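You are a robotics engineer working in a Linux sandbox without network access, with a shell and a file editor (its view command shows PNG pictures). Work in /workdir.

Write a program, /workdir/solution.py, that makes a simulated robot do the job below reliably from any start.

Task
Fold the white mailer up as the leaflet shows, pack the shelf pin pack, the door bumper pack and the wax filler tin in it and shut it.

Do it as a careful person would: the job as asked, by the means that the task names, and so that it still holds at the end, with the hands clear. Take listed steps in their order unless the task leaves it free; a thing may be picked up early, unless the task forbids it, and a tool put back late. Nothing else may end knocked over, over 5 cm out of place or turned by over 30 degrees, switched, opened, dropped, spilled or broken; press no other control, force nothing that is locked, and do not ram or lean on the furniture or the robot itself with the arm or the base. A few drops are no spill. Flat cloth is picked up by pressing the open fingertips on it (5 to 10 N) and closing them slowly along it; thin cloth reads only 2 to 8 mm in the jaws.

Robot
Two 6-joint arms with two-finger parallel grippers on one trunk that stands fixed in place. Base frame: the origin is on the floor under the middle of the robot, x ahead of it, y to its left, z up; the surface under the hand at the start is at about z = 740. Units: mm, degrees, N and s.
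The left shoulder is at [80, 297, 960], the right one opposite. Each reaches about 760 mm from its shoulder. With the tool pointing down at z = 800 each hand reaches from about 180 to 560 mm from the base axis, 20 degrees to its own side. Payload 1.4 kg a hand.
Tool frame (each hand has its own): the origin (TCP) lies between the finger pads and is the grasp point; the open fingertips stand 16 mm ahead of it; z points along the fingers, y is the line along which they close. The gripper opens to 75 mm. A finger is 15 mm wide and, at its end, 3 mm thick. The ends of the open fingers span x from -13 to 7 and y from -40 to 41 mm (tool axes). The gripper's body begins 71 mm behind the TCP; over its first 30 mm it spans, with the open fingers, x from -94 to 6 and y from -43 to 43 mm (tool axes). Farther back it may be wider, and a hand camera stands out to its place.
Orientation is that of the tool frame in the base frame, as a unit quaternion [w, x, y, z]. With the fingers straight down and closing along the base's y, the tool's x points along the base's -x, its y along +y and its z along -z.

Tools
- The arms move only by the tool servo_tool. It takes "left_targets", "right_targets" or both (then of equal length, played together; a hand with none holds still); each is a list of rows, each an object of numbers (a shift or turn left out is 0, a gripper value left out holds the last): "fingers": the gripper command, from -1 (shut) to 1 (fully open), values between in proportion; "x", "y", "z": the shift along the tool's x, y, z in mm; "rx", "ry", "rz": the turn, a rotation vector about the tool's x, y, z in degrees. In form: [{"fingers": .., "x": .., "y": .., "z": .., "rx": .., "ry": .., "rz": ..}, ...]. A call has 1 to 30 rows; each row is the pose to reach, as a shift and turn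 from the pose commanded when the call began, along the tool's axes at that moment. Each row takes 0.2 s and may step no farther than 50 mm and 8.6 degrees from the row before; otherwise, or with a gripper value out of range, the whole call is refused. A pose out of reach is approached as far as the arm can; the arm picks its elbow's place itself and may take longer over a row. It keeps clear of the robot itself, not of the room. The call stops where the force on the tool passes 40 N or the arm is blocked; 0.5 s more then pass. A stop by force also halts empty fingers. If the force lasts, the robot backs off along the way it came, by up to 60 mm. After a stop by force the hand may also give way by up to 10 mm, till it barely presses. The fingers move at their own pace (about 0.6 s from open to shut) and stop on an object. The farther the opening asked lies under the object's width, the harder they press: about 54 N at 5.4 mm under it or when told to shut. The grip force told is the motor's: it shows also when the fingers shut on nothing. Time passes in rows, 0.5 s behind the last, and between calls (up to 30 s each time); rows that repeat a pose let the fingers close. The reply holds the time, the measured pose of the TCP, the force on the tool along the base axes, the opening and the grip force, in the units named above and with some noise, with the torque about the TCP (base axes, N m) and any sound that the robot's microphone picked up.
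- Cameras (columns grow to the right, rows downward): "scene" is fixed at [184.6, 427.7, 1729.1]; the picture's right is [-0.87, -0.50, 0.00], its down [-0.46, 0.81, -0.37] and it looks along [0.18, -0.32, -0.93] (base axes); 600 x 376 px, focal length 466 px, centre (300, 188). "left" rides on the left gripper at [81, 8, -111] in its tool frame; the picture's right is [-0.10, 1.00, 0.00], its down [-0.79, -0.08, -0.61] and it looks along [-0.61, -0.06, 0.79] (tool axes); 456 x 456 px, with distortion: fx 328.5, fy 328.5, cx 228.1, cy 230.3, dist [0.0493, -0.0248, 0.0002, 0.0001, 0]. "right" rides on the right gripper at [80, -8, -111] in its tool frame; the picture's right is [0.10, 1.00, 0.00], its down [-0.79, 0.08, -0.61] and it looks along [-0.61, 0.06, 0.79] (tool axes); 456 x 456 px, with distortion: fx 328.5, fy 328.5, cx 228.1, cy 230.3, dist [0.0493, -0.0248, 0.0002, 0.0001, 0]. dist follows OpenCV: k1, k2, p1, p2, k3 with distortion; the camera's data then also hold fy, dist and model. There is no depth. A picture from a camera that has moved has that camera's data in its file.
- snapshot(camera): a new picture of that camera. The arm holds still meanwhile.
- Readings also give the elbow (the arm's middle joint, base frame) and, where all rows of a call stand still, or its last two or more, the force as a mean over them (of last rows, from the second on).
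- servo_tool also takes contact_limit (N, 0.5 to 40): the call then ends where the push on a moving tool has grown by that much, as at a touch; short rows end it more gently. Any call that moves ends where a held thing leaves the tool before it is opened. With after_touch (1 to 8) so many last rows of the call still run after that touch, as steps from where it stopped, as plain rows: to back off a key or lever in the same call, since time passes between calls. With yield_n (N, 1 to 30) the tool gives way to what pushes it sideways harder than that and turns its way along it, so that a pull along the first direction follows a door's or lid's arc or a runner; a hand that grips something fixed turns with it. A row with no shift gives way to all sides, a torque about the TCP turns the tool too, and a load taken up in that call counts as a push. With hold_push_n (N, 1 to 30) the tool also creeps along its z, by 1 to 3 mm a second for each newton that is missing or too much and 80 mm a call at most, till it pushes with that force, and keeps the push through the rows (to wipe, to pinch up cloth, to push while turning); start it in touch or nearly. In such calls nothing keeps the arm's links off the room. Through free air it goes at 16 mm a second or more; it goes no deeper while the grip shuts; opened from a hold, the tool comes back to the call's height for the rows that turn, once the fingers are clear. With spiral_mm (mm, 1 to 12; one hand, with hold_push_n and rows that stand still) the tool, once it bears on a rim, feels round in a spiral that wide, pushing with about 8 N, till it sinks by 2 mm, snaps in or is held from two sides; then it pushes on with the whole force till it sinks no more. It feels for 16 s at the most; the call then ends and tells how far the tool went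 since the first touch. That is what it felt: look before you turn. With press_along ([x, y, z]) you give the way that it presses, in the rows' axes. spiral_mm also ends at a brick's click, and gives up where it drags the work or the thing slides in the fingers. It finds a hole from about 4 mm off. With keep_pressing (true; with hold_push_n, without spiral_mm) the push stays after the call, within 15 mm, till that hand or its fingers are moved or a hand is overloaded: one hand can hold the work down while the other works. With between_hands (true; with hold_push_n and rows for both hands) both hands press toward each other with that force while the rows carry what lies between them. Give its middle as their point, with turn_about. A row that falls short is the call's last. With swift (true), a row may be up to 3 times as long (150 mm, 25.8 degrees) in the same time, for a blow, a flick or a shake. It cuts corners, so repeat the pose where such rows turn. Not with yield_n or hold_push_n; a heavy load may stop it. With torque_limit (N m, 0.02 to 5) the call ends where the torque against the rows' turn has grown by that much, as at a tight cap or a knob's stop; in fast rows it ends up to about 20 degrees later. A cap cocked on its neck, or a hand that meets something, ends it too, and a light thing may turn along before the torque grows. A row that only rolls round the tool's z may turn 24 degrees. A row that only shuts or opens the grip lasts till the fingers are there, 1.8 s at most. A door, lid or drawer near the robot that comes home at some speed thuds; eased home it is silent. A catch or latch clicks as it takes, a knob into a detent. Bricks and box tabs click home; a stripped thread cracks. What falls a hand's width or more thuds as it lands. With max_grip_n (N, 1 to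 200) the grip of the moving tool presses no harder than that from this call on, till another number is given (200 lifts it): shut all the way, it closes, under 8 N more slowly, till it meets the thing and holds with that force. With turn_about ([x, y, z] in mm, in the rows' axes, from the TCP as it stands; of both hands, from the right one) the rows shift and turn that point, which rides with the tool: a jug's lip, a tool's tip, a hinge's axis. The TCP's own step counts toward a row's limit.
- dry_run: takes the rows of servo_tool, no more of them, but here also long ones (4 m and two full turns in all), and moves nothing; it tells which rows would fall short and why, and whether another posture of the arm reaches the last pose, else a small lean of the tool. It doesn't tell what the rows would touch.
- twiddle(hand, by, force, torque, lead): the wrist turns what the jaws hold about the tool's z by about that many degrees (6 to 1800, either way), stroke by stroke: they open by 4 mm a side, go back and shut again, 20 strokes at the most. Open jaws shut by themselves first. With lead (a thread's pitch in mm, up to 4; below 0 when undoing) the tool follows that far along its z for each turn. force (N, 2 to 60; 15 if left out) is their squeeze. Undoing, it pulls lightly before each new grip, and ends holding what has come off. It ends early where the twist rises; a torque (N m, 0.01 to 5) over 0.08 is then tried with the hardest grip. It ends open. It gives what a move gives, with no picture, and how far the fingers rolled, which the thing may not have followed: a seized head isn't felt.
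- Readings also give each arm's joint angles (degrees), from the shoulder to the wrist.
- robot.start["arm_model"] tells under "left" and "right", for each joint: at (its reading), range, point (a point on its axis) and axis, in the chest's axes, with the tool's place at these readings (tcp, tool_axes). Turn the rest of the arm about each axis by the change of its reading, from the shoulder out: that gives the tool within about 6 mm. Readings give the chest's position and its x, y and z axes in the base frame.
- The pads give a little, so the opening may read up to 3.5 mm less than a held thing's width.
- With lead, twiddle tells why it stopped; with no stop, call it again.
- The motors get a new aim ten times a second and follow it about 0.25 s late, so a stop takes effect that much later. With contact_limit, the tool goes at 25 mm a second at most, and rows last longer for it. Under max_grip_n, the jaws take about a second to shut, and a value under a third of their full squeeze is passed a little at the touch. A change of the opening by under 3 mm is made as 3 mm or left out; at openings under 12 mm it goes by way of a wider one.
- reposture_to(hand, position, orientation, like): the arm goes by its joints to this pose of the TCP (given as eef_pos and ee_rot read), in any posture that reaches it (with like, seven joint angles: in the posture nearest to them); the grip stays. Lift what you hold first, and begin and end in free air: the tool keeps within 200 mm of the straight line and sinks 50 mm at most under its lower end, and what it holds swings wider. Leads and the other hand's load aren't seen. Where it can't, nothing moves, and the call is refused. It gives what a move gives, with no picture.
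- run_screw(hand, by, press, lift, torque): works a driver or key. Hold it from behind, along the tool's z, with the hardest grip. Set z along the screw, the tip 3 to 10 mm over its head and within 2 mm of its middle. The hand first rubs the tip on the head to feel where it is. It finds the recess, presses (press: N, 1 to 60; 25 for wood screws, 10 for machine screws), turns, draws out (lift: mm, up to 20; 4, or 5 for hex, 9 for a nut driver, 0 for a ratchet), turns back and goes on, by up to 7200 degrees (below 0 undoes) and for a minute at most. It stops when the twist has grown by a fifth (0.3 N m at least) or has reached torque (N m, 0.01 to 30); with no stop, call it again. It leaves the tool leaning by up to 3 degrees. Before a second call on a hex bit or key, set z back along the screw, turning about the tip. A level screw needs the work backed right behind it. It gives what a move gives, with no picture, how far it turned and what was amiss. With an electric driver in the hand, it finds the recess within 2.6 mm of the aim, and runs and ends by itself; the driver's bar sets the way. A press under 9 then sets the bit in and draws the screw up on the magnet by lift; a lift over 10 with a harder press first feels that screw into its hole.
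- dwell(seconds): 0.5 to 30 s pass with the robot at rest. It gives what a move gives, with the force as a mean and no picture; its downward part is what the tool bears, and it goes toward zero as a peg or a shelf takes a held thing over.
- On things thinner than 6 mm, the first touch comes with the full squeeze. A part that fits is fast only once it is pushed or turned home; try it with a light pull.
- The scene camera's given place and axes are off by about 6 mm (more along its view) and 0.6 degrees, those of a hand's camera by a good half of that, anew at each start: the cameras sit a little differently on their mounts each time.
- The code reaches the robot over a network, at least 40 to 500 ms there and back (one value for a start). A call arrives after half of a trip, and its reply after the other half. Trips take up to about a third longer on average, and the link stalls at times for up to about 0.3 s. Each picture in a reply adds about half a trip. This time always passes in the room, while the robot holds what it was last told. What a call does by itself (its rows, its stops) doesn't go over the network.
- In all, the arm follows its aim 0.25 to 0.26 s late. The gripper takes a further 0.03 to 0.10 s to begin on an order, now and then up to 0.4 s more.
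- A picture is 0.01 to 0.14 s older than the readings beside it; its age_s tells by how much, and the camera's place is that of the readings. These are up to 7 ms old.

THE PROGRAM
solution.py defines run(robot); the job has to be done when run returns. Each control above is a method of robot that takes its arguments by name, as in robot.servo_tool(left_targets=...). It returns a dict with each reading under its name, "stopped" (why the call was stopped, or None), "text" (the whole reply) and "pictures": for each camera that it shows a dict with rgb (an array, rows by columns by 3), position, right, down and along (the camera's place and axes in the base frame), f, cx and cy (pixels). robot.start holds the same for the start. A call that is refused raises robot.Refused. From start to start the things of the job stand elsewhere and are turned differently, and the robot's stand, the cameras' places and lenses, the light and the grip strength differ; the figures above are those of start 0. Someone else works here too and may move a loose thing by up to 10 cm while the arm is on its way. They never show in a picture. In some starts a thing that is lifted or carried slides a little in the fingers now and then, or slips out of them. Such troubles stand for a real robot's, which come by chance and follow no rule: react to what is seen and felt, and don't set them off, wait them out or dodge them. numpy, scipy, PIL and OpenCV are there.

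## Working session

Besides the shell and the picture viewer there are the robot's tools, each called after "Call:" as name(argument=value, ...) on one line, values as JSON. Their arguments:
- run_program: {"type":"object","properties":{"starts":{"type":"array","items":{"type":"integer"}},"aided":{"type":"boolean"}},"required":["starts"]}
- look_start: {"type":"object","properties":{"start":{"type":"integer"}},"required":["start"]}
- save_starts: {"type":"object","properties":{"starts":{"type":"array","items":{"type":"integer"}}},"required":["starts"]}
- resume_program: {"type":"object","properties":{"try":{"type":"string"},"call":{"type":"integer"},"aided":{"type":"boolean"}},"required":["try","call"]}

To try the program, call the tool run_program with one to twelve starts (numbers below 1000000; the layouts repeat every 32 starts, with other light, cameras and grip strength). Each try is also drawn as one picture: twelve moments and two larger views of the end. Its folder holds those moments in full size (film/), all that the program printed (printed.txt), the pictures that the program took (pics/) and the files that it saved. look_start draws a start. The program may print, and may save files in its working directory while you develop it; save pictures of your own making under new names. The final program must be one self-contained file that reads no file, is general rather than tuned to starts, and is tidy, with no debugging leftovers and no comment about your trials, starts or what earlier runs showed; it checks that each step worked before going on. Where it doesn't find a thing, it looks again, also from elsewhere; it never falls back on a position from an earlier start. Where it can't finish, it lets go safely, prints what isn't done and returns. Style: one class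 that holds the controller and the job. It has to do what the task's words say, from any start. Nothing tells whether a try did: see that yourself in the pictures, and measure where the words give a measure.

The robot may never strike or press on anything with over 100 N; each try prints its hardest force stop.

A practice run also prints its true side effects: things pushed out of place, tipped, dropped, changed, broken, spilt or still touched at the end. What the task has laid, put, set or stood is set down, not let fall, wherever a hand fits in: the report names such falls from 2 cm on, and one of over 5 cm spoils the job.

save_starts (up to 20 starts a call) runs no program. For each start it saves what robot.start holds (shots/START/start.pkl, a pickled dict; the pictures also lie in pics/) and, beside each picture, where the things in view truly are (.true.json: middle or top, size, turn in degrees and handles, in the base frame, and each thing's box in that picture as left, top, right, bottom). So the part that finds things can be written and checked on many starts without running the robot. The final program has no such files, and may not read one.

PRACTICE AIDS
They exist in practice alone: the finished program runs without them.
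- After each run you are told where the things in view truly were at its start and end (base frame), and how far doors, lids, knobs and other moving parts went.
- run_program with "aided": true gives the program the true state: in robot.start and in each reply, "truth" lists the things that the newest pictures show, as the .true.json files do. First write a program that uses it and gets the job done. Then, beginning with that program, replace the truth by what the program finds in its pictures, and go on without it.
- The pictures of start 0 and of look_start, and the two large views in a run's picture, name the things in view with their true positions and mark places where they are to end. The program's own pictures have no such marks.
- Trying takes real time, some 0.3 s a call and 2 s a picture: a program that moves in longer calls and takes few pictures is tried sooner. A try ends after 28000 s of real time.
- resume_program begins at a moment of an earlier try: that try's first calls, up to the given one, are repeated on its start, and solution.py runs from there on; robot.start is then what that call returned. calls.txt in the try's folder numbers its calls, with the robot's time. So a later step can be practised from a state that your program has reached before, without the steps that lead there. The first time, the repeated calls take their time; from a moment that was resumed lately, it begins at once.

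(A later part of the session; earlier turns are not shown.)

```bash
cd /workdir && cat src/a_math.py src/a_sight.py
```

```text
"""Folds a roll-end mailer from its flat blank, packs three things in it and shuts it.

Units are mm, degrees and N. The box frame stands on the table under the middle of the
mailer's floor, with +y toward the lid; its +x side is called right. A hinge frame has x
along the unfolded flap, y along the crease and z toward the inside of the box.
"""
import re
from contextlib import suppress
from itertools import product
from types import SimpleNamespace

import cv2
import numpy as np
from scipy.spatial.transform import Rotation

L, R = 'left', 'right'
SIGN = {L: 1, R: -1}
TABLE = 740.0
TIP = np.array([2.5, 0.0, 16.0])                    # middle between the fingertips, tool frame
PALM = np.array([6.0, 0.0, -71.0])                  # front edge of the gripper's body
LIMITS = np.array([[-148, 173], [-88, 118], [2, 175], [-88, 88], [2, 178], [-118, 118]], float)
BACKLASH = np.array([0.14, 0.05, 0, 0.05, 0.08, 0.05])   # how far each joint trails its motor ...
STICTION = np.array([0.38, 0.9, 0.7, 0.5, 0.28, 0.42]) + BACKLASH      # ... and its aim
GEARING = np.array([0.993] * 5 + [1])                    # degrees that a joint turns for each that is read
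HOME = np.array([20, 40, 70, 60, 90, 0.0])               # a posture in the middle of the work
STIFFNESS = np.array([80.0, 80, 80, 10, 10, 10])         # N m per radian
BENCH = (385, 170, -90)                             # where both hands reach the mailer best
DOWN = np.diag([-1.0, 1, -1])
PINS, BUMPERS, TIN = 'shelf pin pack', 'door bumper pack', 'wax filler tin'
SIZES = {PINS: (45, 70, 18), BUMPERS: (42, 60, 17), TIN: (48, 48, 18)}
HUES = {PINS: (-0.7, 0.7), BUMPERS: (0.75, -1.2), TIN: (-0.6, -0.5)}     # log of red and of blue over green
BERTHS = {PINS: (-42, 0, -90, (28, 32), -9),        # place in the box, the hand's heading there, how far it may
          BUMPERS: (28, -19, 0, (18, 36), -3),      # lean that way, and its tilt away from the nearest wall
          TIN: (36, 29, -90, (40, 40), 3)}


def sin(a):
    return np.sin(np.radians(a))


def cos(a):
    return np.cos(np.radians(a))


def wrap(a):
    return (a + 180) % 360 - 180


def norm(v):
    return np.linalg.norm(v, axis=-1)


def heading(v):
    return np.degrees(np.arctan2(v[1], v[0]))


def pose(rot=np.eye(3), p=(0, 0, 0)):
    T = np.eye(4)
    T[:3, :3], T[:3, 3] = rot, p
    return T


def shift(x=0, y=0, z=0):
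    return pose(p=(x, y, z))


def rx(a):
    return pose([[1, 0, 0], [0, cos(a), -sin(a)], [0, sin(a), cos(a)]])


def ry(a):
    return pose([[cos(a), 0, sin(a)], [0, 1, 0], [-sin(a), 0, cos(a)]])


def rz(a):
    return pose([[cos(a), -sin(a), 0], [sin(a), cos(a), 0], [0, 0, 1]])


def turn(v):
    return pose(Rotation.from_rotvec(np.radians(v)).as_matrix())


def awry(error):
    """The pose for a shift and a turn, given as six numbers."""
    return shift(*error[:3]) @ turn(error[3:6])


def turn_of(T):
    return np.degrees(Rotation.from_matrix(T[:3, :3]).as_rotvec())


def inv(T):
    return pose(T[:3, :3].T, -T[:3, :3].T @ T[:3, 3])


def apply(T, p):
    return np.asarray(p, float) @ T[:3, :3].T + T[:3, 3]


def blend(A, B, t):
    """The tool pose a share t of the way from A to B, with the fingertips going straight."""
    T = A @ turn(t * turn_of(inv(A) @ B))
    return shift(*((1 - t) * apply(A, TIP) + t * apply(B, TIP) - apply(T, TIP))) @ T


def flat(x, y, yaw):
    return shift(x, y, TABLE) @ rz(yaw)


def unflat(T):
    return np.array([T[0, 3], T[1, 3], heading(T[:3, 0])])


def tool(camera, lean=0, toward=0):
    """Tool pose with the fingertips at the origin, pointing down, the camera at heading
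    `camera`; its body then leans by `lean` to the heading `toward`."""
    return rz(toward) @ ry(lean) @ rz(camera - toward - 180) @ pose(DOWN) @ shift(*-TIP)


def links(hand, q):
    """Frames of the six joints and of the tool."""
    s = SIGN[hand]
    steps = [shift(60, 300 * s, 960) @ rz(-s * q[0]), shift(20) @ ry(q[1]),
             shift(z=264) @ ry(q[2] - 90), shift(245, 0, 60) @ ry(q[3] - 90),
             shift(z=-74) @ rx(s * (q[4] - 90)), rz(s * q[5]) @ pose(DOWN), shift(44, 0, 166.3)]
    frames = [steps[0]]
    for step in steps[1:]:
        frames.append(frames[-1] @ step)
    return frames


def forward(hand, q):
    return links(hand, q)[-1]


def inverse(hand, T):
    """Joint angles for a tool pose, and how much room is left till the arm is stretched out."""
    s = SIGN[hand]
    w = apply(T, [-44, 0, -166.3]) - [60, 300 * s, 960]
    azimuth = heading(w)
    local = rz(-azimuth) @ T
    yaw = np.degrees(np.arcsin(np.clip(local[1, 2], -1, 1)))
    pitch = heading([-local[2, 2], -local[0, 2]])
    roll = heading((rx(-yaw) @ ry(-pitch) @ local @ pose(DOWN))[:3, 0])
    out, up = norm(w[:2]) - 20 + 74 * sin(pitch), w[2] + 74 * cos(pitch)
    upper, fore, span = 264, np.hypot(245, 60), np.hypot(out, up)
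    inner = np.clip((upper ** 2 + span ** 2 - fore ** 2) / (2 * upper * span), -1, 1)
    bend = np.clip((span ** 2 - upper ** 2 - fore ** 2) / (2 * upper * fore), -1, 1)
    shoulder = heading([up, out]) - np.degrees(np.arccos(inner))
    elbow = np.degrees(np.arccos(bend)) + heading([245, 60])
    q = np.array([-s * azimuth, shoulder, elbow, pitch - shoulder - elbow + 180, 90 + s * yaw, s * roll])
    return q, (upper + fore - span) / 2


def jacobian(hand, q, point):
    """Metres that a point of the tool moves per radian of each joint."""
    s, F = SIGN[hand], links(hand, q)
    axes = [-s * F[0][:3, 2], F[1][:3, 1], F[2][:3, 1], F[3][:3, 1], s * F[4][:3, 0], -s * F[5][:3, 2]]
    return np.cross(axes, apply(F[6], point) - [f[:3, 3] for f in F[:6]]).T / 1000


def spheres(hand, F):
    """Middles and radii of balls that roughly cover the hand, its camera and the forearm with link frames F."""
    middles = list(apply(F[6], [[0, 0, 0], [81, 8 * SIGN[hand], -111], [-44, 0, -60], [-44, 0, -120]]))
    middles += [F[4][:3, 3], F[3][:3, 3], (F[2][:3, 3] + F[3][:3, 3]) / 2]
    return np.array(middles), np.array([20, 30, 62, 55, 48, 45, 45])


def headroom(T):
    """How high the gripper's body and its camera stay over the table."""
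    corners = [(x, y, -71) for x in (-94, 6) for y in (-43, 43)] + [(102, y, z) for y in (-29, 29) for z in (-99, -129)]
    return apply(T, corners)[:, 2].min() - TABLE


def clearance(q):
    """Least gap between the two arms, and between either and the robot's own bench or shoulders."""
    balls = [spheres(hand, links(hand, angles)) for hand, angles in q.items()]
    gaps = [(np.hypot(np.maximum(p[:, 0] - 165, 0), np.maximum(p[:, 2] - 845, 0)) - r).min() for p, r in balls]
    gaps += [(np.hypot(p[:4, 0] - 60, abs(p[:4, 1]) - 300) - r[:4] - 55).min() for p, r in balls]
    if len(balls) == 2:
        (a, ra), (b, rb) = balls
        gaps.append((norm(a[:, None] - b) - ra[:, None] - rb).min())
    return min(gaps)


def build_panels():
    """name: (parent, hinge frame in the parent's frame, outline in its own frame)."""
    def mirrored(half):
        return half + [(x, -y) for x, y in half[::-1]]

    def sided(points, s):
        return [(x, s * y) for x, y in points][::s]

    ear = [(0, 2.6), (55.9, 3.4), (55.9, 46.7), (31.5, 60.2), (0, 62.4)]
    wing = [(0, 1.6), (18.7, 7.6), (28.7, 15.6), (38.7, 27.1), (55.5, 52.8), (55.5, 92.8), (0, 112.6)]
    panels = {
        'floor': (None, shift(z=1.5), mirrored([(-93.2, -61.5), (93.2, -61.5)])),
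        'front': ('floor', shift(y=-61.5) @ rz(-90),
                  mirrored([(0, -90), (64.3, -90), (64.3, -11.2), (56.4, -7.9), (53.1, -0.1)])),
        'back': ('floor', shift(y=61.5) @ rz(90), mirrored([(0, -90), (64.9, -90)])),
        'lid': ('back', shift(64.9), mirrored([(0, -81.3), (119.9, -81.3)])),
        'tuck': ('lid', shift(119.9), mirrored([(0, -77), (36.7, -76.2), (51, -70.3), (56.9, -56)]))}
    for side, s in ((R, 1), (L, -1)):
        panels[side + ' outer'] = ('floor', shift(93.2 * s) @ rz(90 - 90 * s), mirrored([(0, -62.7), (65, -62.7)]))
        panels[side + ' top'] = (side + ' outer', shift(65), mirrored([(0, -58.7), (6.8, -58.7)]))
        panels[side + ' inner'] = (side + ' top', shift(6.8), mirrored([(0, -58.6), (61.5, -55.7)]))
        panels[side + ' front ear'] = ('front', shift(y=90 * s) @ rz(90 * s), sided(ear, -s))
        panels[side + ' back ear'] = ('back', shift(y=-90 * s) @ rz(-90 * s), sided(ear, s))
        panels[side + ' wing'] = ('lid', shift(y=-81.3 * s) @ rz(-90 * s), sided(wing, s))
    return panels


PANELS = build_panels()

NAMES = list(PANELS)
WOBBLE = np.array([0.7, 0.7, 0.7, 0.12, 0.12, 0.12])       # how far a camera may be off in any one picture


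def lineage(name):
    """A panel and all that it hangs on."""
    return [name] + lineage(PANELS[name][0]) if name else []


def unfolded(name):
    """A panel's frame in the flat blank."""
    return unfolded(PANELS[name][0]) @ PANELS[name][1] if name else np.eye(4)


def build_blank():
    """A map of the flat blank that holds each panel's number, and points along the panels' rims:
    the number, the place, the outward direction and whether the card is cut there."""
    chart, rims = np.full((900, 1000), -1, np.int32), []
    outlines = [(k, apply(unfolded(name), np.c_[o, np.zeros(len(o))])) for k, (name, (_, _, o)) in enumerate(PANELS.items())]
    slots = [(0, np.array([(x + a, y + b, 1.5) for a, b in ((-2.1, -12.2), (-2.1, 12.2), (2.1, 12.2), (2.1, -12.2))]))
             for x in (-85.9, 85.9) for y in (-32.2, 32.2)]
    for i, (k, outline) in enumerate(outlines + slots):
        cv2.fillPoly(chart, [(outline[:, :2] * 2 + (500, 270)).round().astype(np.int32)], k if i < len(outlines) else -1)
        sense = np.sign(cv2.contourArea(outline[:, :2].astype(np.float32), True)) * (1 if i < len(outlines) else -1)
        for a, b in zip(outline, np.roll(outline, -1, 0)):
            n = int(norm(b - a) / 5)
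            rims += [(k, a + (b - a) * (j + 0.5) / n, sense * np.cross(b - a, (0, 0, 1)) / norm(b - a)) for j in range(n)]
    owner, place, outward = map(np.array, zip(*rims))
    return chart, SimpleNamespace(owner=owner, place=place, outward=outward, cut=charted(chart, place + outward) < 0)


def charted(chart, p):
    column, row = np.clip(p[..., 0] * 2 + 500.5, 0, 999), np.clip(p[..., 1] * 2 + 270.5, 0, 899)
    return chart[row.astype(int), column.astype(int)]


CHART, RIMS = build_blank()
UNFOLD = np.array([inv(unfolded(name)) for name in NAMES])
CARRIES = {name: np.array([name in lineage(other) for other in NAMES]) for name in NAMES}


def unit(v):
    return v / np.maximum(norm(v), 1e-9)[..., None]


def dot(a, b):
    return (a * b).sum(-1)


def cuboid(xs, ys, zs):
    return list(product(xs, ys, zs))


def arm_parts(F, gap):
    """Corners of convex parts that cover the arm with link frames F, the fingers and their body last."""
    fingers = [cuboid((-3, 8), (s * (gap / 2 - 1), s * (gap / 2 + 4)), [17])
               + cuboid((-45, 8), (s * (gap / 2 - 1), s * (gap / 2 + 30)), [-71]) for s in (1, -1)]
    parts = [(1, cuboid((-45, 45), (-45, 45), (-60, 300))), (2, cuboid((-40, 275), (-36, 36), (0, 92))),
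             (3, cuboid((-40, 85), (-38, 38), (-108, 30))), (6, cuboid((-82, -6), (-38, 38), (-200, -100))),
             (6, cuboid((0, 106), (-30, 30), (-135, -92))), (6, cuboid((-94, 9), (-55, 55), (-101, -62)))]
    return [apply(F[k], corners) for k, corners in parts + [(6, finger) for finger in fingers]]


def pixels(shot, camera, points):
    """Where points lie in a picture, and how far before the camera."""
    p = apply(inv(camera), points)
    return p[..., :2] / np.maximum(p[..., 2:], 8) * shot.f + shot.centre, p[..., 2]


def pierce(frames, eye, points):
    """For each panel and point: how far before the point the line of sight meets that panel."""
    back = np.linalg.inv(frames)
    origin = back[:, None, :3, :3] @ eye + back[:, None, :3, 3] - (0, 0, 1.5)
    ray = (points - eye) @ back[:, :3, :3].transpose(0, 2, 1)
    t = -origin[..., 2] / np.where(abs(ray[..., 2]) < 1e-6, 1e-6, ray[..., 2])
    met = (charted(CHART, origin + t[..., None] * ray) == np.arange(len(frames))[:, None]) & (t > 0)
    return np.where(met, (1 - t) * norm(points - eye), -np.inf)


def visible_edges(frames, shot, camera):
    """Points of the mailer at which a picture should step from bright to dark: their panels, their
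    places, and the pixels that each moves toward the dark side per mm in space."""
    eye, n = camera[:3, 3], len(RIMS.owner)
    owner, cut, side = np.tile(RIMS.owner, 2), np.tile(RIMS.cut, 2), np.repeat([1.0, -1.0], n)
    turned = frames[owner, :3, :3]
    place = dot(turned, np.tile(RIMS.place, (2, 1))[:, None]) + frames[owner, :3, 3]
    outward, face = dot(turned, np.tile(RIMS.outward, (2, 1))[:, None]), turned[:, :, 2] * side[:, None]
    place += 1.5 * face * cut[:, None]
    uv, depth = pixels(shot, camera, place)
    across = unit(np.cross(place - eye, np.cross(face, outward)))
    band = cut & (dot(eye - place, outward) > 0) & (3 * abs(dot(across, face)) * shot.f > 1.5 * depth)
    across *= np.sign(dot(across, np.where(band[:, None], -face, outward)))[:, None]
    place += 1.5 * across * ~cut[:, None]
    keep = (band | (dot(eye - place, face) > 0)) & (depth > 30) & (uv > 0).all(1) & (uv < shot.size).all(1)
    owner, place, across, band, depth, cut = (a[keep] for a in (owner, place, across, band, depth, cut))
    hits = pierce(frames, eye, place + across * np.where(cut, 0.8, 2)[:, None])
    hits[owner, np.arange(len(owner))] = -np.inf
    keep = hits.max(0) < np.where(band, 3, -1e6)
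    slope = across * (shot.f / depth / norm(across @ camera[:3, :2]))[:, None]
    return owner[keep], place[keep], slope[keep]


def steps_near(shot, uv, way, reach):
    """The four best steps from bright to dark along a line through each point: how many pixels
    off they lie, and how clear they are, from 0 to 1."""
    run = np.arange(-reach - 2, reach + 3)
    spots = (uv[:, None] + way[:, None] * run[:, None]).astype(np.float32)
    aside = (way[:, None, ::-1] * (1.2, -1.2)).astype(np.float32)
    level = sum(cv2.remap(shot.light, spots + k * aside, None, cv2.INTER_LINEAR, borderMode=cv2.BORDER_REPLICATE)
                for k in (-1, 0, 1)) / 3
    fall = level[:, :-2] - level[:, 2:]
    before, here, after = fall[:, :-2], fall[:, 1:-1], fall[:, 2:]
    free = cv2.remap(shot.free, spots, None, cv2.INTER_NEAREST)[:, 2:-2]
    clear = np.clip((here - 0.04) / 0.2, 0, 1) * (here >= before) * (here > after) * free
    off = run[2:-2] + np.clip(0.5 * (before - after) / np.minimum(before - 2 * here + after, -1e-6), -0.5, 0.5)
    best = np.argsort(-clear * (1 + here / 10 - abs(off) / reach / 2), 1)[:, :4]
    return np.take_along_axis(off, best, 1), np.take_along_axis(clear, best, 1), free[:, reach] > 0


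def room_at(place, outlines):
    """How far a place on the table lies from the nearest of some outlines."""
    return min(-cv2.pointPolygonTest(outline, (float(place[0]), float(place[1])), True) for outline in outlines)


class Trouble(Exception):
    """A step cannot be carried out or did not work."""
```

```bash
cd /workdir && cat src/b_motion.py
```

```text
class Job:
    def __init__(self, robot):
        self.robot = robot
        self.reply = robot.start
        self.bracket = {h: inv(self.read(h)) @ self.given(robot.start['pictures'][h]) for h in SIGN}
        self.error = {'scene': np.zeros(6), L: np.zeros(18), R: np.zeros(18)}   # of camera, joints and shoulder
        self.stand = {h: self.footing(h) for h in SIGN}
        self.sent = {h: self.read(h) for h in SIGN}       # the pose that the robot was last told
        self.q = {h: self.joints(h) for h in SIGN}        # the joint angles last aimed at
        self.way = {h: np.zeros(6) for h in SIGN}         # the way that each joint last went
        self.trim = {h: np.zeros(6) for h in SIGN}
        self.force = {h: np.zeros(3) for h in SIGN}       # what each hand is to press with ...
        self.contact = {h: TIP for h in SIGN}             # ... at this point of the tool
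        self.gap = {h: 75.0 for h in SIGN}
        self.told = dict.fromkeys(SIGN)                   # the opening that the robot was last told
        self.heard = ''
        self.box = flat(*BENCH)
        self.angle = dict.fromkeys(PANELS, 0.0)
        self.doubt = {}                                   # how far off the angle of each bent flap may be
        self.things = {}                                  # name: (x, y, yaw) of what is still to be packed
        self.near = self.far = self.left = 0              # how far the table is known to be free

    # ---------------------------------------------------------------- arms

    def read(self, hand):
        w, x, y, z = self.reply[hand + '_ee_rot']
        return pose(Rotation.from_quat([x, y, z, w]).as_matrix(), self.reply[hand + '_eef_pos'])

    def joints(self, hand, read=None):
        """The joint angles behind the play in the gears, for a pose as the motors tell it."""
        q = inverse(hand, self.read(hand) if read is None else read)[0]
        return q - BACKLASH * np.clip(2 * (inverse(hand, self.sent[hand])[0] - q) / STICTION, -1, 1)

    def footing(self, hand):
        """Where the arm truly stands. Its errors are counted about the tool's home, as they cancel there."""
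        told, bent = (forward(hand, HOME + offset)[:3, 3] for offset in (0, self.error[hand][6:12]))
        return shift(*told) @ awry(self.error[hand][12:]) @ ry(-0.65) @ shift(*-bent)

    def limbs(self, hand, q):
        """True frames of the joints and of the tool."""
        return self.stand[hand] @ links(hand, HOME + GEARING * (q - HOME) + self.error[hand][6:12])

    def place(self, hand, q):
        return self.limbs(hand, q)[-1]

    def reach(self, hand, T):
        """Joint angles that truly give a tool pose, and how much room is left to any limit of the arm."""
        q, room = inverse(hand, inv(self.stand[hand]) @ T)
        q = HOME + (q - HOME - self.error[hand][6:12]) / GEARING
        return q, min(room, (q - LIMITS[:, 0]).min(), (LIMITS[:, 1] - q).min())

    def actual(self, hand):
        return self.place(hand, self.joints(hand))

    def aim(self, hand):
        return self.place(hand, self.q[hand])

    def opening(self, hand):
        return self.reply[hand + '_finger_gap']

    def solve(self, hand, T):
        q, room = self.reach(hand, T)
        if room < 1:
            raise Trouble(f'the {hand} hand cannot reach {T[:3, 3].round()}')
        return q

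    def choose(self, hand, options, poses, room=6, over=0):
        """The first option whose poses the hand reaches with room to spare and with its body
        that much over the table, else the roomiest."""
        return max(options, key=lambda option: min(
            room, *(min(self.reach(hand, T)[1], headroom(T) - over) for T in poses(*option))))

    def play(self, paths, gaps=None, forces=None, **options):
        """Runs paths of joint angles. The aims lead the soft joints by their friction
        and by what it takes to press with the wanted force."""
        aims, fingers = {}, {}
        for hand, path in paths.items():
            before = self.force[hand]
            after = np.array((forces or {}).get(hand, before), float)
            aims[hand] = [inverse(hand, self.sent[hand])[0]]
            for i, q in enumerate(path):
                last = self.force[hand]
                self.force[hand] = before + (after - before) * min(1, (i + 1) / np.clip(len(path) - 1, 1, 3))
                self.way[hand] = np.clip(self.way[hand] + (q - self.q[hand]) / 0.2, -1, 1)
                self.q[hand] = q
                J = jacobian(hand, q, self.contact[hand])
                give = np.degrees(np.r_[self.force[hand] @ J[:, :3], min(last, self.force[hand], key=norm) @ J[:, 3:]] / STIFFNESS)
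                aim = q + STICTION * self.way[hand] + self.trim[hand] + give
                for _ in range(20 if norm(give) else 0):  # the robot takes no aim in its bench or far from the tool
                    far = norm((forward(hand, aim) - forward(hand, q))[:3, 3]) > 128
                    if not far and clearance({hand: aim}) > 4:
                        break
                    aim -= give / 20 * np.repeat([far, 1], 3)
                aims[hand].append(np.clip(aim, LIMITS[:, 0] + 1, LIMITS[:, 1] - 1))
            wanted = (gaps or {}).get(hand)
            fingers[hand] = np.broadcast_to(self.gap[hand] if wanted is None else wanted, len(path))
            self.gap[hand] = fingers[hand][-1]
        self.stream([{h: (forward(h, aims[h][i + 1]), fingers[h][i]) for h in paths}
                     for i in range(len(path))], options)

    def stream(self, rows, options):
        """Sends rows of {hand: (pose, opening)} in as many calls as it takes. A stop makes both
        hands forget their aims; after a harmless one they take them up again."""
        idle = {h: (self.sent[h], self.gap[h]) for h in SIGN if h not in rows[0]}
        for _ in range(40):
            fine, before = [], self.sent
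            for row in rows:
                steps = [inv(before[h]) @ T for h, (T, _) in row.items()]
                n = int(max(max(norm(D[:3, 3]) / 45, norm(turn_of(D)) / 8.2) for D in steps)) + 1
                fine += [{h: (blend(before[h], T, (i + 1) / n), gap) for h, (T, gap) in row.items()} for i in range(n)]
                before = {h: T for h, (T, _) in row.items()}
            targets = {}
            for row in fine[:30]:
                for hand, (T, gap) in row.items():
                    D = inv(self.sent[hand]) @ T
                    values = dict(zip(('x', 'y', 'z', 'rx', 'ry', 'rz'), map(float, [*D[:3, 3], *turn_of(D)])))
                    if hand not in idle and (gap != self.told[hand] or 'max_grip_n' in options):
                        values['fingers'], self.told[hand] = float(np.clip(gap / 37.5 - 1, -1, 1)), gap
                    targets.setdefault(hand + '_targets', []).append(values)
            self.reply = self.robot.servo_tool(**targets, **options)
            self.heard += self.reply.get('heard', '')
            stopped = self.reply['stopped']
            short = [key for key in self.reply if 'out of reach' in key]
            done = min(30, len(fine))
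            self.sent.update({hand: T for hand, (T, _) in fine[done - 1].items()})
            lost = [hand for hand in SIGN if stopped or any(hand in key for key in short)]
            self.sent.update({hand: self.read(hand) for hand in lost})
            self.told.update(dict.fromkeys(lost))
            if short or (stopped and 'left the tool' not in stopped):
                for hand in lost:
                    self.q[hand], self.force[hand] = self.joints(hand), np.zeros(3)
                raise Trouble(stopped or f'{short[0]}: {self.reply[short[0]]}')
            rows = fine[done:]
            if stopped:
                found = re.search(r'row (\d+)', stopped)
                rows = [{**idle, **row} for row in fine[min(int(found[1]) if found else done, len(fine) - 1):]]
                options = {key: value for key, value in options.items() if key != 'max_grip_n'}
            if not rows:
                return
        raise Trouble('a move does not come to its end')

    def move_both(self, goals, gaps=None, forces=None, step=30, swing=6, by_joints=False, wait=0, **options):
        """Leads each hand through its list of poses; an opening may be given for each pose."""
        gaps = gaps or {}
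        paths, fingers = {h: [] for h in goals}, {h: [] for h in goals}
        at, opening = {h: self.aim(h) for h in goals}, dict(self.gap)
        for k in range(len(next(iter(goals.values())))):
            def between(h, t):
                if by_joints:
                    return self.place(h, (1 - t) * self.reach(h, at[h])[0] + t * self.solve(h, goals[h][k]))
                return blend(at[h], goals[h][k], t)

            parts = [inv(between(h, i / 4)) @ between(h, (i + 1) / 4) for h in goals for i in range(4)]
            n = int(4 * max(max(norm(D[:3, 3]) / step, norm(turn_of(D)) / swing) for D in parts) - 1e-3) + 1
            for h in goals:
                paths[h] += [self.solve(h, between(h, (i + 1) / n)) for i in range(n)]
                if np.ndim(gaps.get(h)):
                    fingers[h] += list(np.linspace(opening[h], gaps[h][k], n + 1)[1:])
                    opening[h] = gaps[h][k]
                else:
                    fingers[h] += [self.gap[h] if gaps.get(h) is None else gaps[h]] * n
                at[h] = goals[h][k]
        self.play({h: p + p[-1:] * wait for h, p in paths.items()},
                  {h: f + f[-1:] * wait for h, f in fingers.items()}, forces, **options)

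    def move(self, hand, poses, gap=None, force=None, **options):
        self.move_both({hand: poses if isinstance(poses, list) else [poses]}, {hand: gap},
                       None if force is None else {hand: force}, **options)

    def press(self, hand, down, rows=4):
        self.play({hand: [self.q[hand]] * rows}, forces={hand: (0, 0, -down)})

    def fingers(self, hand, gap, rows=2, **options):
        self.play({hand: [self.q[hand]] * rows}, {hand: gap}, **options)

    def dwell(self, seconds):
        """A crease that is held for a while keeps more of its bend."""
        self.reply = self.robot.dwell(seconds=seconds)
        self.heard += self.reply.get('heard', '')

    def grip(self, hand, newtons):
        """Shuts the fingers where they are and tells the opening."""
        self.fingers(hand, 0, rows=4, max_grip_n=newtons)
        return self.opening(hand)

    def settle(self, hand):
        """Works off what is left of the hand's error in free air."""
        for _ in range(2):
            if norm(apply(self.actual(hand), TIP) - apply(self.aim(hand), TIP)) < 1.2:
                return
            error = self.q[hand] - self.joints(hand)
            slack = inverse(hand, self.sent[hand])[0] - self.joints(hand)
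            self.way[hand] = np.where(abs(error) > 0.08, np.sign(error), np.clip(slack / STICTION, -1, 1))
            self.trim[hand] += np.where(error * slack > 0, np.clip(slack - STICTION * self.way[hand], -1, 1)
                                        * (abs(slack) > STICTION), 0)
            self.play({hand: [self.q[hand]]})

    def relax(self, hand):
        """Aims the hand at where it is, so that it no longer strains at what it touches."""
        self.q[hand], self.way[hand], self.trim[hand] = self.joints(hand), np.zeros(6), np.zeros(6)
        self.play({hand: [self.q[hand]] * 2}, forces={hand: (0, 0, 0)})

    def close_in(self, goals, most):
        """Moves the aims on by what the loaded fingertips fall short of their goals."""
        for _ in range(2):
            lag = {h: apply(T, TIP) - apply(self.actual(h), TIP) for h, T in goals.items()}
            self.move_both({h: [shift(*np.clip(lag[h], -np.array(most), most)) @ self.aim(h)] for h in goals}, step=8, wait=1)

    def raised(self, T, height):
        return shift(z=max(0, TABLE + height - apply(T, TIP)[2])) @ T

    def travel(self, goals, gaps=None, height=100, **options):
        """Takes hands up to a height, across and down to their goals; round by their own
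        sides where the direct way is too narrow."""
        for hand in goals:
            self.trim[hand], self.contact[hand] = np.zeros(6), TIP
        if any(norm(self.force[h]) or apply(self.aim(h), TIP)[2] < TABLE + height - 5 for h in goals):
            self.move_both({h: [self.raised(self.aim(h), height)] for h in goals}, forces={h: (0, 0, 0) for h in goals})
        stops = {h: [self.raised(T, height), T] for h, T in goals.items()}
        over = {h: self.solve(h, stops[h][0]) for h in goals}
        room = [clearance({**self.q, **{h: (1 - t) * self.q[h] + t * over[h] for h in goals}}) for t in np.linspace(0, 1, 15)]
        if min(room) < min(room[0], room[-1], 8) - 3:
            stops = {h: [self.aside(h)] + stops[h] for h in goals}
        self.move_both(stops, gaps, step=42, swing=8, by_joints=True, **options)

    def aside(self, hand):
        return shift(270, 400 * SIGN[hand], TABLE + 200) @ tool(180)

    def park(self, *hands, height=100):
        self.travel({h: self.aside(h) for h in hands}, height=height)

    # ---------------------------------------------------------------- the mailer's geometry

    def hinge(self, name, angle=None, box=None):
        """Frame of a panel's crease."""
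        parent, frame, _ = PANELS[name]
        if parent is None:
            return (self.box if box is None else box) @ frame
        return self.panel(parent, angle, box) @ frame

    def panel(self, name, angle=None, box=None):
        return self.hinge(name, angle, box) @ ry(-(angle or self.angle)[name])

    def touches(self, hand, postures, margin):
        """Whether an arm comes that near to a raised flap in any of these postures."""
        balls = [spheres(hand, self.limbs(hand, q)) for q in postures]
        middles, radii = np.vstack([p for p, _ in balls]), np.hstack([r + margin for _, r in balls])
        for name, (_, _, outline) in PANELS.items():
            frame = self.panel(name)
            p = apply(inv(frame), middles)
            beyond = np.maximum(0, np.maximum(np.min(outline, 0) - p[:, :2], p[:, :2] - np.max(outline, 0)))
            if frame[2, 2] < 0.99 and (np.hypot(norm(beyond), p[:, 2]) < radii).any():
                return True
        return False

    def across(self, H, x, z, tilt, along=0, lean=0, aside=0):
        """Tool pose that closes across the crease H. The point `aside` from the middle of the
        fingertips toward the crease's parent lies at (x, z), and `along` farther from the robot
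        than the crease's origin. The body tilts over the parent and leans toward the robot."""
        away = np.sign(H[0, 1] - H[1, 1] / 3)
        return H @ shift(x, along * away, z) @ ry(-tilt) @ shift(aside) @ tool(-90 * away, lean, -90 * away)
```

```bash
cd /workdir && cat src/c_vision.py
```

```text
    # ---------------------------------------------------------------- seeing

    def develop(self, camera, picture):
        """Frees a picture of its distortion and marks where the arms hide the view."""
        f, centre = picture['f'], np.array([picture['cx'], picture['cy']])
        lens = np.array([[f, 0, centre[0]], [0, picture.get('fy', f), centre[1]], [0, 0, 1]])
        ideal = np.array([[f, 0, centre[0]], [0, f, centre[1]], [0, 0, 1]])
        size = np.array(picture['rgb'].shape[1::-1])
        maps = cv2.initUndistortRectifyMap(lens, np.array(picture.get('dist', [0] * 5), float), None, ideal, size, cv2.CV_32FC1)
        rgb = cv2.remap(np.asarray(picture['rgb'], np.float32), *maps, cv2.INTER_CUBIC, borderMode=cv2.BORDER_REPLICATE)
        rgb = np.maximum(cv2.GaussianBlur(rgb, (0, 0), 0.6), 0)
        shot = SimpleNamespace(camera=camera, f=f, centre=centre, size=size, rgb=rgb, given=self.given(picture),
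                               light=np.log(rgb[..., 2] * 0.5 + rgb[..., 1] * 0.5 + 15), wobble=np.zeros(6))
        if camera in SIGN:
            shot.q = self.joints(camera, shot.given @ inv(self.bracket[camera]))
        free = np.zeros(rgb.shape[:2], np.uint8)
        free[(maps[0] > 1) & (maps[1] > 1) & (maps[0] < size[0] - 2) & (maps[1] < size[1] - 2)] = 1
        for hand in SIGN:
            parts = arm_parts(self.limbs(hand, shot.q if hand == camera else self.joints(hand)), self.opening(hand))
            for corners in parts[-3:] if hand == camera else parts:
                uv, depth = pixels(shot, self.viewpoint(shot), corners)
                if depth.max() > 40:
                    cv2.fillConvexPoly(free, cv2.convexHull(uv.astype(np.int32)), 0)
        shot.free = cv2.erode(free, np.ones((7, 7)))
        return shot

    @staticmethod
    def given(picture):
        axes = np.c_[picture['right'], picture['down'], picture['along']]
        return pose(Rotation.from_matrix(axes).as_matrix(), picture['position'])

    def shoot(self, camera):
        return self.develop(camera, self.robot.snapshot(camera=camera)['pictures'][camera])

    def viewpoint(self, shot):
        """The camera's pose for a picture, with all that is known of its errors."""
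        name = shot.camera
        T = self.place(name, shot.q) @ self.bracket[name] if name in SIGN else shot.given
        return T @ awry(self.error[name]) @ awry(shot.wobble)

    def frames(self):
        """For each panel, the move from its place in the flat blank to where it is."""
        return np.array([self.panel(name) for name in NAMES]) @ UNFOLD

    def match(self, shots, doubt, reach):
        """Sets the mailer's edges against the pictures. Tells for each point its panel, how it moves
        with each unknown, the steps of brightness near it, and how near the camera is."""
        frames, found = self.frames(), []
        for i, shot in enumerate(shots):
            camera = self.viewpoint(shot)
            owner, place, slope = visible_edges(frames, shot, camera)
            if not len(owner):
                continue
            wrench, blocks = np.c_[slope, np.radians(np.cross(place, slope))], []
            for key, sigma in doubt.items():
                twists = np.zeros((len(sigma), 6))
                if key in ('box', shot.camera, i) or key in PANELS:
                    for k, change in enumerate(np.eye(len(sigma)) * 1e-3):
                        before = self.panel(key if key in PANELS else 'floor')
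                        self.nudge(shots, key, change)
                        D = camera @ inv(self.viewpoint(shot)) @ self.panel(key if key in PANELS else 'floor') @ inv(before)
                        self.nudge(shots, key, -change)
                        twists[k] = np.r_[D[:3, 3], turn_of(D)] * 1e3
                blocks.append(wrench @ twists.T * (CARRIES[key][owner, None] if key in PANELS else 1))
            off, clear, free = steps_near(shot, pixels(shot, camera, place)[0], unit(slope @ camera[:3, :2]), reach)
            found.append([a[free] for a in (owner, np.hstack(blocks), off, clear, norm(place - camera[:3, 3]))])
        if not found:
            raise Trouble('the mailer is out of sight')
        return [np.concatenate(parts) for parts in zip(*found)]

    def nudge(self, shots, key, change):
        if key == 'box':
            self.box = flat(*(unflat(self.box) + change))
        elif key in PANELS:
            self.angle[key] += change[0]
        elif key in self.error:
            self.error[key] += change
            self.stand.update({key: self.footing(key)} if key in SIGN else {})
        else:
            shots[key].wobble += change

    def fit(self, shots, doubt, search=True):
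        """Adjusts the unknowns, each known so far to within its doubt, till the mailer's edges fall on
        those in the pictures. Tells the doubt that is left and the share of edges that were found."""
        doubt = {key: np.atleast_1d(np.array(sigma, float)) for key, sigma in doubt.items()}
        ends = np.cumsum([len(sigma) for sigma in doubt.values()])
        where = {key: slice(end - len(sigma), end) for (key, sigma), end in zip(doubt.items(), ends)}
        sigma = np.hstack(list(doubt.values()))
        moved = np.hstack([shots[key].wobble if isinstance(key, int) else self.error.get(key, 0 * doubt[key]) for key in doubt])
        spread = sigma.copy()
        for key in ['box'] + [name for name in NAMES if doubt.get(name, 0) > 2.5] if search else []:
            part, size = where[key], doubt[key]
            if key == 'box':
                grid, starts, spread[part] = np.array(list(product(np.linspace(-2.6, 2.6, 19), repeat=3))) * size, [0], size / 7
            else:
                n = int(size[0] * 0.3 + 0.5)
                grid, starts, spread[part] = np.arange(-4, 4.1)[:, None], 8 * np.arange(-n, n + 1), 0.6
            best = (-np.inf, None)
            for start in starts:
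                self.nudge(shots, key, start + 0 * size)
                owner, J, off, clear, _ = self.match(shots, doubt, 60 if key == 'box' else 30)
                self.nudge(shots, key, -start + 0 * size)
                use = np.ones(len(J), bool) if key == 'box' else CARRIES[key][owner]
                J, off, clear = J[use], off[use], clear[use]
                width = np.sqrt(1 + J ** 2 @ spread ** 2)[:, None]
                table = (clear[..., None] * np.exp(-0.5 * ((np.arange(-64, 65) - off[..., None]) / width[..., None]) ** 2)).max(1)
                index = np.clip(J[:, part] @ grid.T + 64.5, 0, 128).astype(int)
                score = np.take_along_axis(table / np.sqrt(width), index, 1).sum(0) - 0.5 * (((start + grid) / size) ** 2).sum(1)
                best = max(best, (score.max(), start + grid[score.argmax()]), key=lambda choice: choice[0])
            self.nudge(shots, key, best[1])
            moved[part] += best[1]
        for loose in (1, 0.4, 0.1):
            owner, J, off, clear, distance = self.match(shots, doubt, 30 if loose == 1 else 12)
            change, rows = np.zeros(len(sigma)), np.arange(len(J))
            width = np.sqrt(J ** 2 @ spread ** 2) * loose * search + 1 + 2 * loose
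            for share in (1, 1, 0.8, 0.6, 0.5):
                miss = off - (J @ change)[:, None]
                weights = clear / (1 + (miss / np.maximum(width * share, 1)[:, None]) ** 2) ** 2
                pick = weights.argmax(1)
                weight = weights[rows, pick] / np.maximum(width * share / 2, 1)
                information = J.T @ (J * weight[:, None]) + np.diag(sigma ** -2)
                change = np.linalg.solve(information, J.T @ (weight * off[rows, pick]) - moved / sigma ** 2)
            moved += change
            for key, part in where.items():
                self.nudge(shots, key, change[part])
        left = np.sqrt(np.diag(np.linalg.inv(information)))
        met = ((abs(miss) < 2) & (clear > 0.1)).any(1)
        return SimpleNamespace(left={key: left[part] for key, part in where.items()}, owner=owner, met=met, distance=distance)

    def bent(self, name, angle, doubt=12):
        self.angle[name], self.doubt[name] = angle, doubt

    def look(self, *hands, doubt=5):
        """Measures the mailer's place and its flaps' angles with the scene camera and those of some hands."""
        self.study([self.shoot(camera) for camera in ('scene', *hands)], doubt)

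    def study(self, shots, doubt):
        box, angle = self.box, dict(self.angle)
        wobbles = {i: WOBBLE if shot.camera in SIGN else WOBBLE * (2, 2, 4, 0.3, 0.3, 0.3) for i, shot in enumerate(shots)}
        for lost in (False, True):
            if lost:
                self.scan(shots[:1], unflat(box)[2] + np.arange(-60, 61, 3))
            found = self.fit(shots, {'box': (doubt, doubt, 0.4 * doubt), **wobbles, **self.doubt})
            if found.met.sum() > max(40, 0.6 * len(found.met)):
                break
            self.box, self.angle = box, dict(angle)
            for shot in shots:
                shot.wobble[:] = 0
        else:
            raise Trouble('the mailer is not to be seen')
        for name in self.doubt:
            weight = CARRIES[name][found.owner] * np.where(found.distance < 400, 1, 0.25)
            if weight @ found.met > max(8, 0.65 * weight.sum()) and found.left[name][0] < 1.5:
                self.doubt[name] = 2
            else:
                self.angle[name] = angle[name]
        self.found = found

    def measure(self, hand, *names):
        """Looks till the angles of these flaps are known, also from other places."""
        self.look(hand)
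        for name in names:
            for view in ((0, 0), (70, 20, 90), (-70, 20, -90), (0, 35)):
                middle = apply(self.panel(name), (*np.mean(PANELS[name][2], 0), 0))
                T = self.vantage(hand, middle, 130, *view)
                if self.doubt[name] > 4 and T is not None:
                    self.travel({hand: T})
                    self.look(hand)
            if self.doubt[name] > 4:
                raise Trouble(f'the {name} flap is not to be seen')

    def approach(self, hand, goal, gap, height=100, flap=None, **options):
        """Goes to the pose that `goal` tells and looks from there, above all at one flap; goes again
        if the mailer is found elsewhere."""
        if flap in self.doubt:
            self.doubt[flap] = max(self.doubt[flap], 8)
        for _ in range(3):
            T = goal()
            self.travel({hand: T}, {hand: gap}, height, **options)
            self.look(hand)
            if norm(apply(goal(), TIP) - apply(T, TIP)) < 10 and norm(turn_of(inv(T) @ goal())) < 10:
                return
        raise Trouble('the mailer does not stay in its place')

    def scan(self, shots, yaws):
        """Looks for the mailer's outline all over the table, in pictures laid flat on it."""
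        x, y = np.meshgrid(np.arange(0, 900, 4.0), np.arange(-400, 700, 4.0))
        field, best = np.zeros((2, *x.shape), np.float32), (-np.inf, None)
        for shot in shots:
            uv, depth = pixels(shot, self.viewpoint(shot), np.dstack([x, y, 0 * x + TABLE + 2]))
            uv = uv.astype(np.float32)
            light = cv2.GaussianBlur(cv2.remap(shot.light, uv, None, cv2.INTER_LINEAR), (0, 0), 0.7)
            fall = -np.array(np.gradient(light))[::-1]
            free = cv2.erode(cv2.remap(shot.free, uv, None, cv2.INTER_NEAREST), np.ones((3, 3))) * (depth > 30)
            field += fall / np.hypot(np.hypot(*fall), 0.06) * free
        field = [cv2.GaussianBlur(part, (0, 0), 1) for part in field]
        camera, place = self.viewpoint(shots[0]), unflat(self.box)[:2]
        whole = SimpleNamespace(f=shots[0].f, centre=np.array([2000, 2000]), size=np.array([4000, 4000]))
        for yaw in yaws:
            self.box = flat(*place, yaw)
            _, points, slope = visible_edges(self.frames(), whole, camera)
            sight = points - camera[:3, 3]
            cells = ((points + sight * ((TABLE + 2 - points[:, 2]) / sight[:, 2])[:, None])[:, :2] - place) / 4 + 90.5
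            stencil = np.zeros((181, 181, 2), np.float32)
            np.add.at(stencil, tuple(np.clip(cells, 0, 180).astype(int).T[::-1]), unit(slope[:, :2]))
            score = sum(cv2.filter2D(field[k], -1, stencil[..., k], borderType=cv2.BORDER_CONSTANT) for k in (0, 1))
            best = max(best, (score.max(), (x.flat[score.argmax()], y.flat[score.argmax()], yaw)), key=lambda choice: choice[0])
        self.box = flat(*best[1])
        return best[0]

    def vantage(self, hand, target, distance, roll=0, lean=0, toward=0):
        """A pose, that far from a point, in which the hand's camera has it in its free view. It rolls
        and leans as told, counted from the way to the shoulder, and leans on as the reach calls for."""
        home = heading(np.array([60, 300 * SIGN[hand]]) - target[:2])
        for more in sorted(range(-24, 61, 6), key=abs):
            T = shift(*target) @ rz(home) @ ry(more) @ tool(roll, lean, toward) @ shift(distance * 0.3 - 36, 0, -distance)
            q, room = self.reach(hand, T)
            if (room > 10 and clearance({**self.q, hand: q}) > 20 and headroom(T) > 50 and T[2, 3] > TABLE + 0.6 * distance
                    and not self.touches(hand, [q], 20)):
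                return T
        return None

    def survey(self, hand):
        """Pictures of the flat blank from many postures."""
        spots = apply(self.box, cuboid((-110, 110), (-62, 62, 140), [3]))
        spots = sorted(spots, key=lambda p: norm(p[:2] - (60, 300 * SIGN[hand])))
        views = ((270, 0), (130, 80), (190, 20, 28, 90), (110, 0, 36), (190, -20, 28, -90), (130, -80), (90, -20))
        shots = []
        for i, view in enumerate(views):
            T = self.vantage(hand, spots[i % 3], *view)
            if T is not None:
                self.travel({hand: T}, height=70)
                shots.append(self.shoot(hand))
        return shots

    def register(self, shot):
        """Shifts a picture's viewpoint till it agrees with the blank; tells whether it shows enough of it."""
        box, camera = self.box, self.viewpoint(shot)
        self.fit([shot], {'box': (12, 12, 4), 0: (3, 3, 6, 1.5, 1.5, 1.5)})
        found = self.fit([shot], {'box': (3, 3, 1), 0: (6, 6, 9, 3, 3, 3)}, search=False)
        D = inv(camera) @ box @ inv(self.box) @ self.viewpoint(shot)
        self.box, shot.wobble = box, np.r_[D[:3, 3], turn_of(D)]
        return found.met.sum() > max(40, 0.75 * len(found.met))

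    def adjust(self, shots):
        """Finds the errors of the arms and cameras from pictures of the flat blank, leaving out
        pictures that don't agree with the rest; tells whether enough of them do."""
        shots = [shot for shot in shots if self.register(shot)]
        arm = (2.5, 2.5, 2.5, 0.35, 0.35, 0.35, 0.7, 0.6, 0.6, 2.5, 2, 3, 4, 4, 4, 0.3, 0.3, 0.01)
        while min(sum(shot.camera == hand for shot in shots) for hand in SIGN) >= 4:
            self.fit(shots, {'box': (30, 30, 5), 'scene': (5, 5, 9, 0.5, 0.5, 0.5), L: arm, R: arm,
                             **dict.fromkeys(range(len(shots)), WOBBLE)}, search=False)
            odd = [norm(shot.wobble / WOBBLE) for shot in shots]
            if max(odd) < 6:
                return True
            del shots[np.argmax(odd)]
        return False

    def calibrate(self):
        """Finds the blank and learns from pictures of it how the arms and cameras truly stand."""
        first = self.develop('scene', self.robot.start['pictures']['scene'])
        self.park(L, R)
        for _ in range(3):
            shots = [self.shoot('scene')]
            self.scan([first, *shots], range(-180, 180, 4))
            self.study(shots, 5)
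            before = self.box
            for hand in SIGN:
                shots += self.survey(hand)
                self.park(hand)
            first = self.shoot('scene')
            self.study([first], 5)
            shots[0].wobble[:] = 0
            if norm(unflat(self.box) - unflat(before)) < 2 and self.adjust(shots):
                return
        raise Trouble('the pictures of the blank do not agree')

    def tint(self, name, shot, middle, cells, size):
        """How much the picture, laid flat at the height of a thing's top, has that thing's colour, and
        where nothing hides it."""
        steps = (np.arange(2 * cells + 1) - cells) * size
        points = np.dstack([*np.meshgrid(middle[0] + steps, middle[1] + steps), np.full((len(steps),) * 2, TABLE + SIZES[name][2])])
        camera = self.viewpoint(shot)
        uv, depth = pixels(shot, camera, points)
        free = cv2.remap(shot.free, uv.astype(np.float32), None, cv2.INTER_NEAREST) * (depth > 30) > 0
        free &= pierce(self.frames(), camera[:3, 3], points.reshape(-1, 3)).max(0).reshape(free.shape) < 0
        level = np.log(cv2.remap(shot.rgb, uv.astype(np.float32), None, cv2.INTER_LINEAR) + 8)
        hue, wanted = level[..., ::2] - level[..., 1:2], np.array(HUES[name])
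        hue -= np.median(hue[free], 0) if free.any() else 0
        along, aside = hue @ wanted / (wanted @ wanted), abs(hue @ (wanted[::-1] * (1, -1))) / (wanted @ wanted)
        return (np.clip((along - aside) / 0.55, 0, 1) * free).astype(np.float32), free.astype(np.float32)

    def spot(self, name, shot, middle, span):
        """Looks for a thing within a span of a place. Tells how well the best find matches, and its (x, y, yaw)."""
        width, length, height = SIZES[name]
        eye, best = self.viewpoint(shot)[:3, 3], (0, None)
        blobs = cv2.GaussianBlur(self.tint(name, shot, middle, span // 4, 4.0)[0], (0, 0), 3.5)
        peaks = np.argwhere((blobs == cv2.dilate(blobs, np.ones((11, 11)))) & (blobs > 0.15))
        for peak in sorted(peaks, key=lambda peak: -blobs[tuple(peak)])[:5]:
            near = middle + (peak[::-1] - span // 4) * 4.0
            tint, free = self.tint(name, shot, near, 75, 1.0)
            foot = (eye[:2] - near) * height / (eye[2] - TABLE)
            for yaw in [0] if name == TIN else range(0, 180, 2):
                if name == TIN:
                    outline = 21 * np.c_[cos(np.arange(0, 360, 15)), sin(np.arange(0, 360, 15))]
                else:
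                    top = apply(rz(yaw), cuboid((-width / 2, width / 2), (-length / 2, length / 2), [0]))[:, :2]
                    outline = np.r_[top, top * (1 - height / (eye[2] - TABLE)) + foot]
                inside = np.zeros((131, 131), np.float32)
                cv2.fillConvexPoly(inside, cv2.convexHull(((outline + 65) * 16).astype(np.int32)), 1, shift=4)
                stencil = (3 * inside - 2 * cv2.dilate(inside, np.ones((7, 7)))) / inside.sum()
                score = cv2.filter2D((tint - 0.25) * free, -1, stencil, borderType=cv2.BORDER_CONSTANT)[50:101, 50:101]
                row, column = np.unravel_index(score.argmax(), score.shape)
                best = max(best, (score.max(), (near[0] + column - 25, near[1] + row - 25, yaw)), key=lambda choice: choice[0])
        return best

    def sight(self, name, shots, middle=(480, -40), span=360):
        """Notes the place of a thing if the pictures show it; tells whether they do."""
        score, place = max((self.spot(name, shot, np.array(middle), span) for shot in shots), key=lambda find: find[0])
        if score > 0.28:
            self.things[name] = place
        return score > 0.28

    def find(self, *names):
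        """Looks all over the table for things, also from other places."""
        for target in (None, (330, -100), (600, -100), (450, -250), (450, 100), (700, 100)):
            T = self.aim(R) if target is None else self.vantage(R, np.array([*target, TABLE]), 220)
            if T is None:
                continue
            if target:
                self.travel({R: T})
            shots = [self.shoot('scene'), self.shoot(R)]
            names = [name for name in names if not self.sight(name, shots)]
            if not names:
                return
        raise Trouble(f'the {names[0]} is not to be seen')
```

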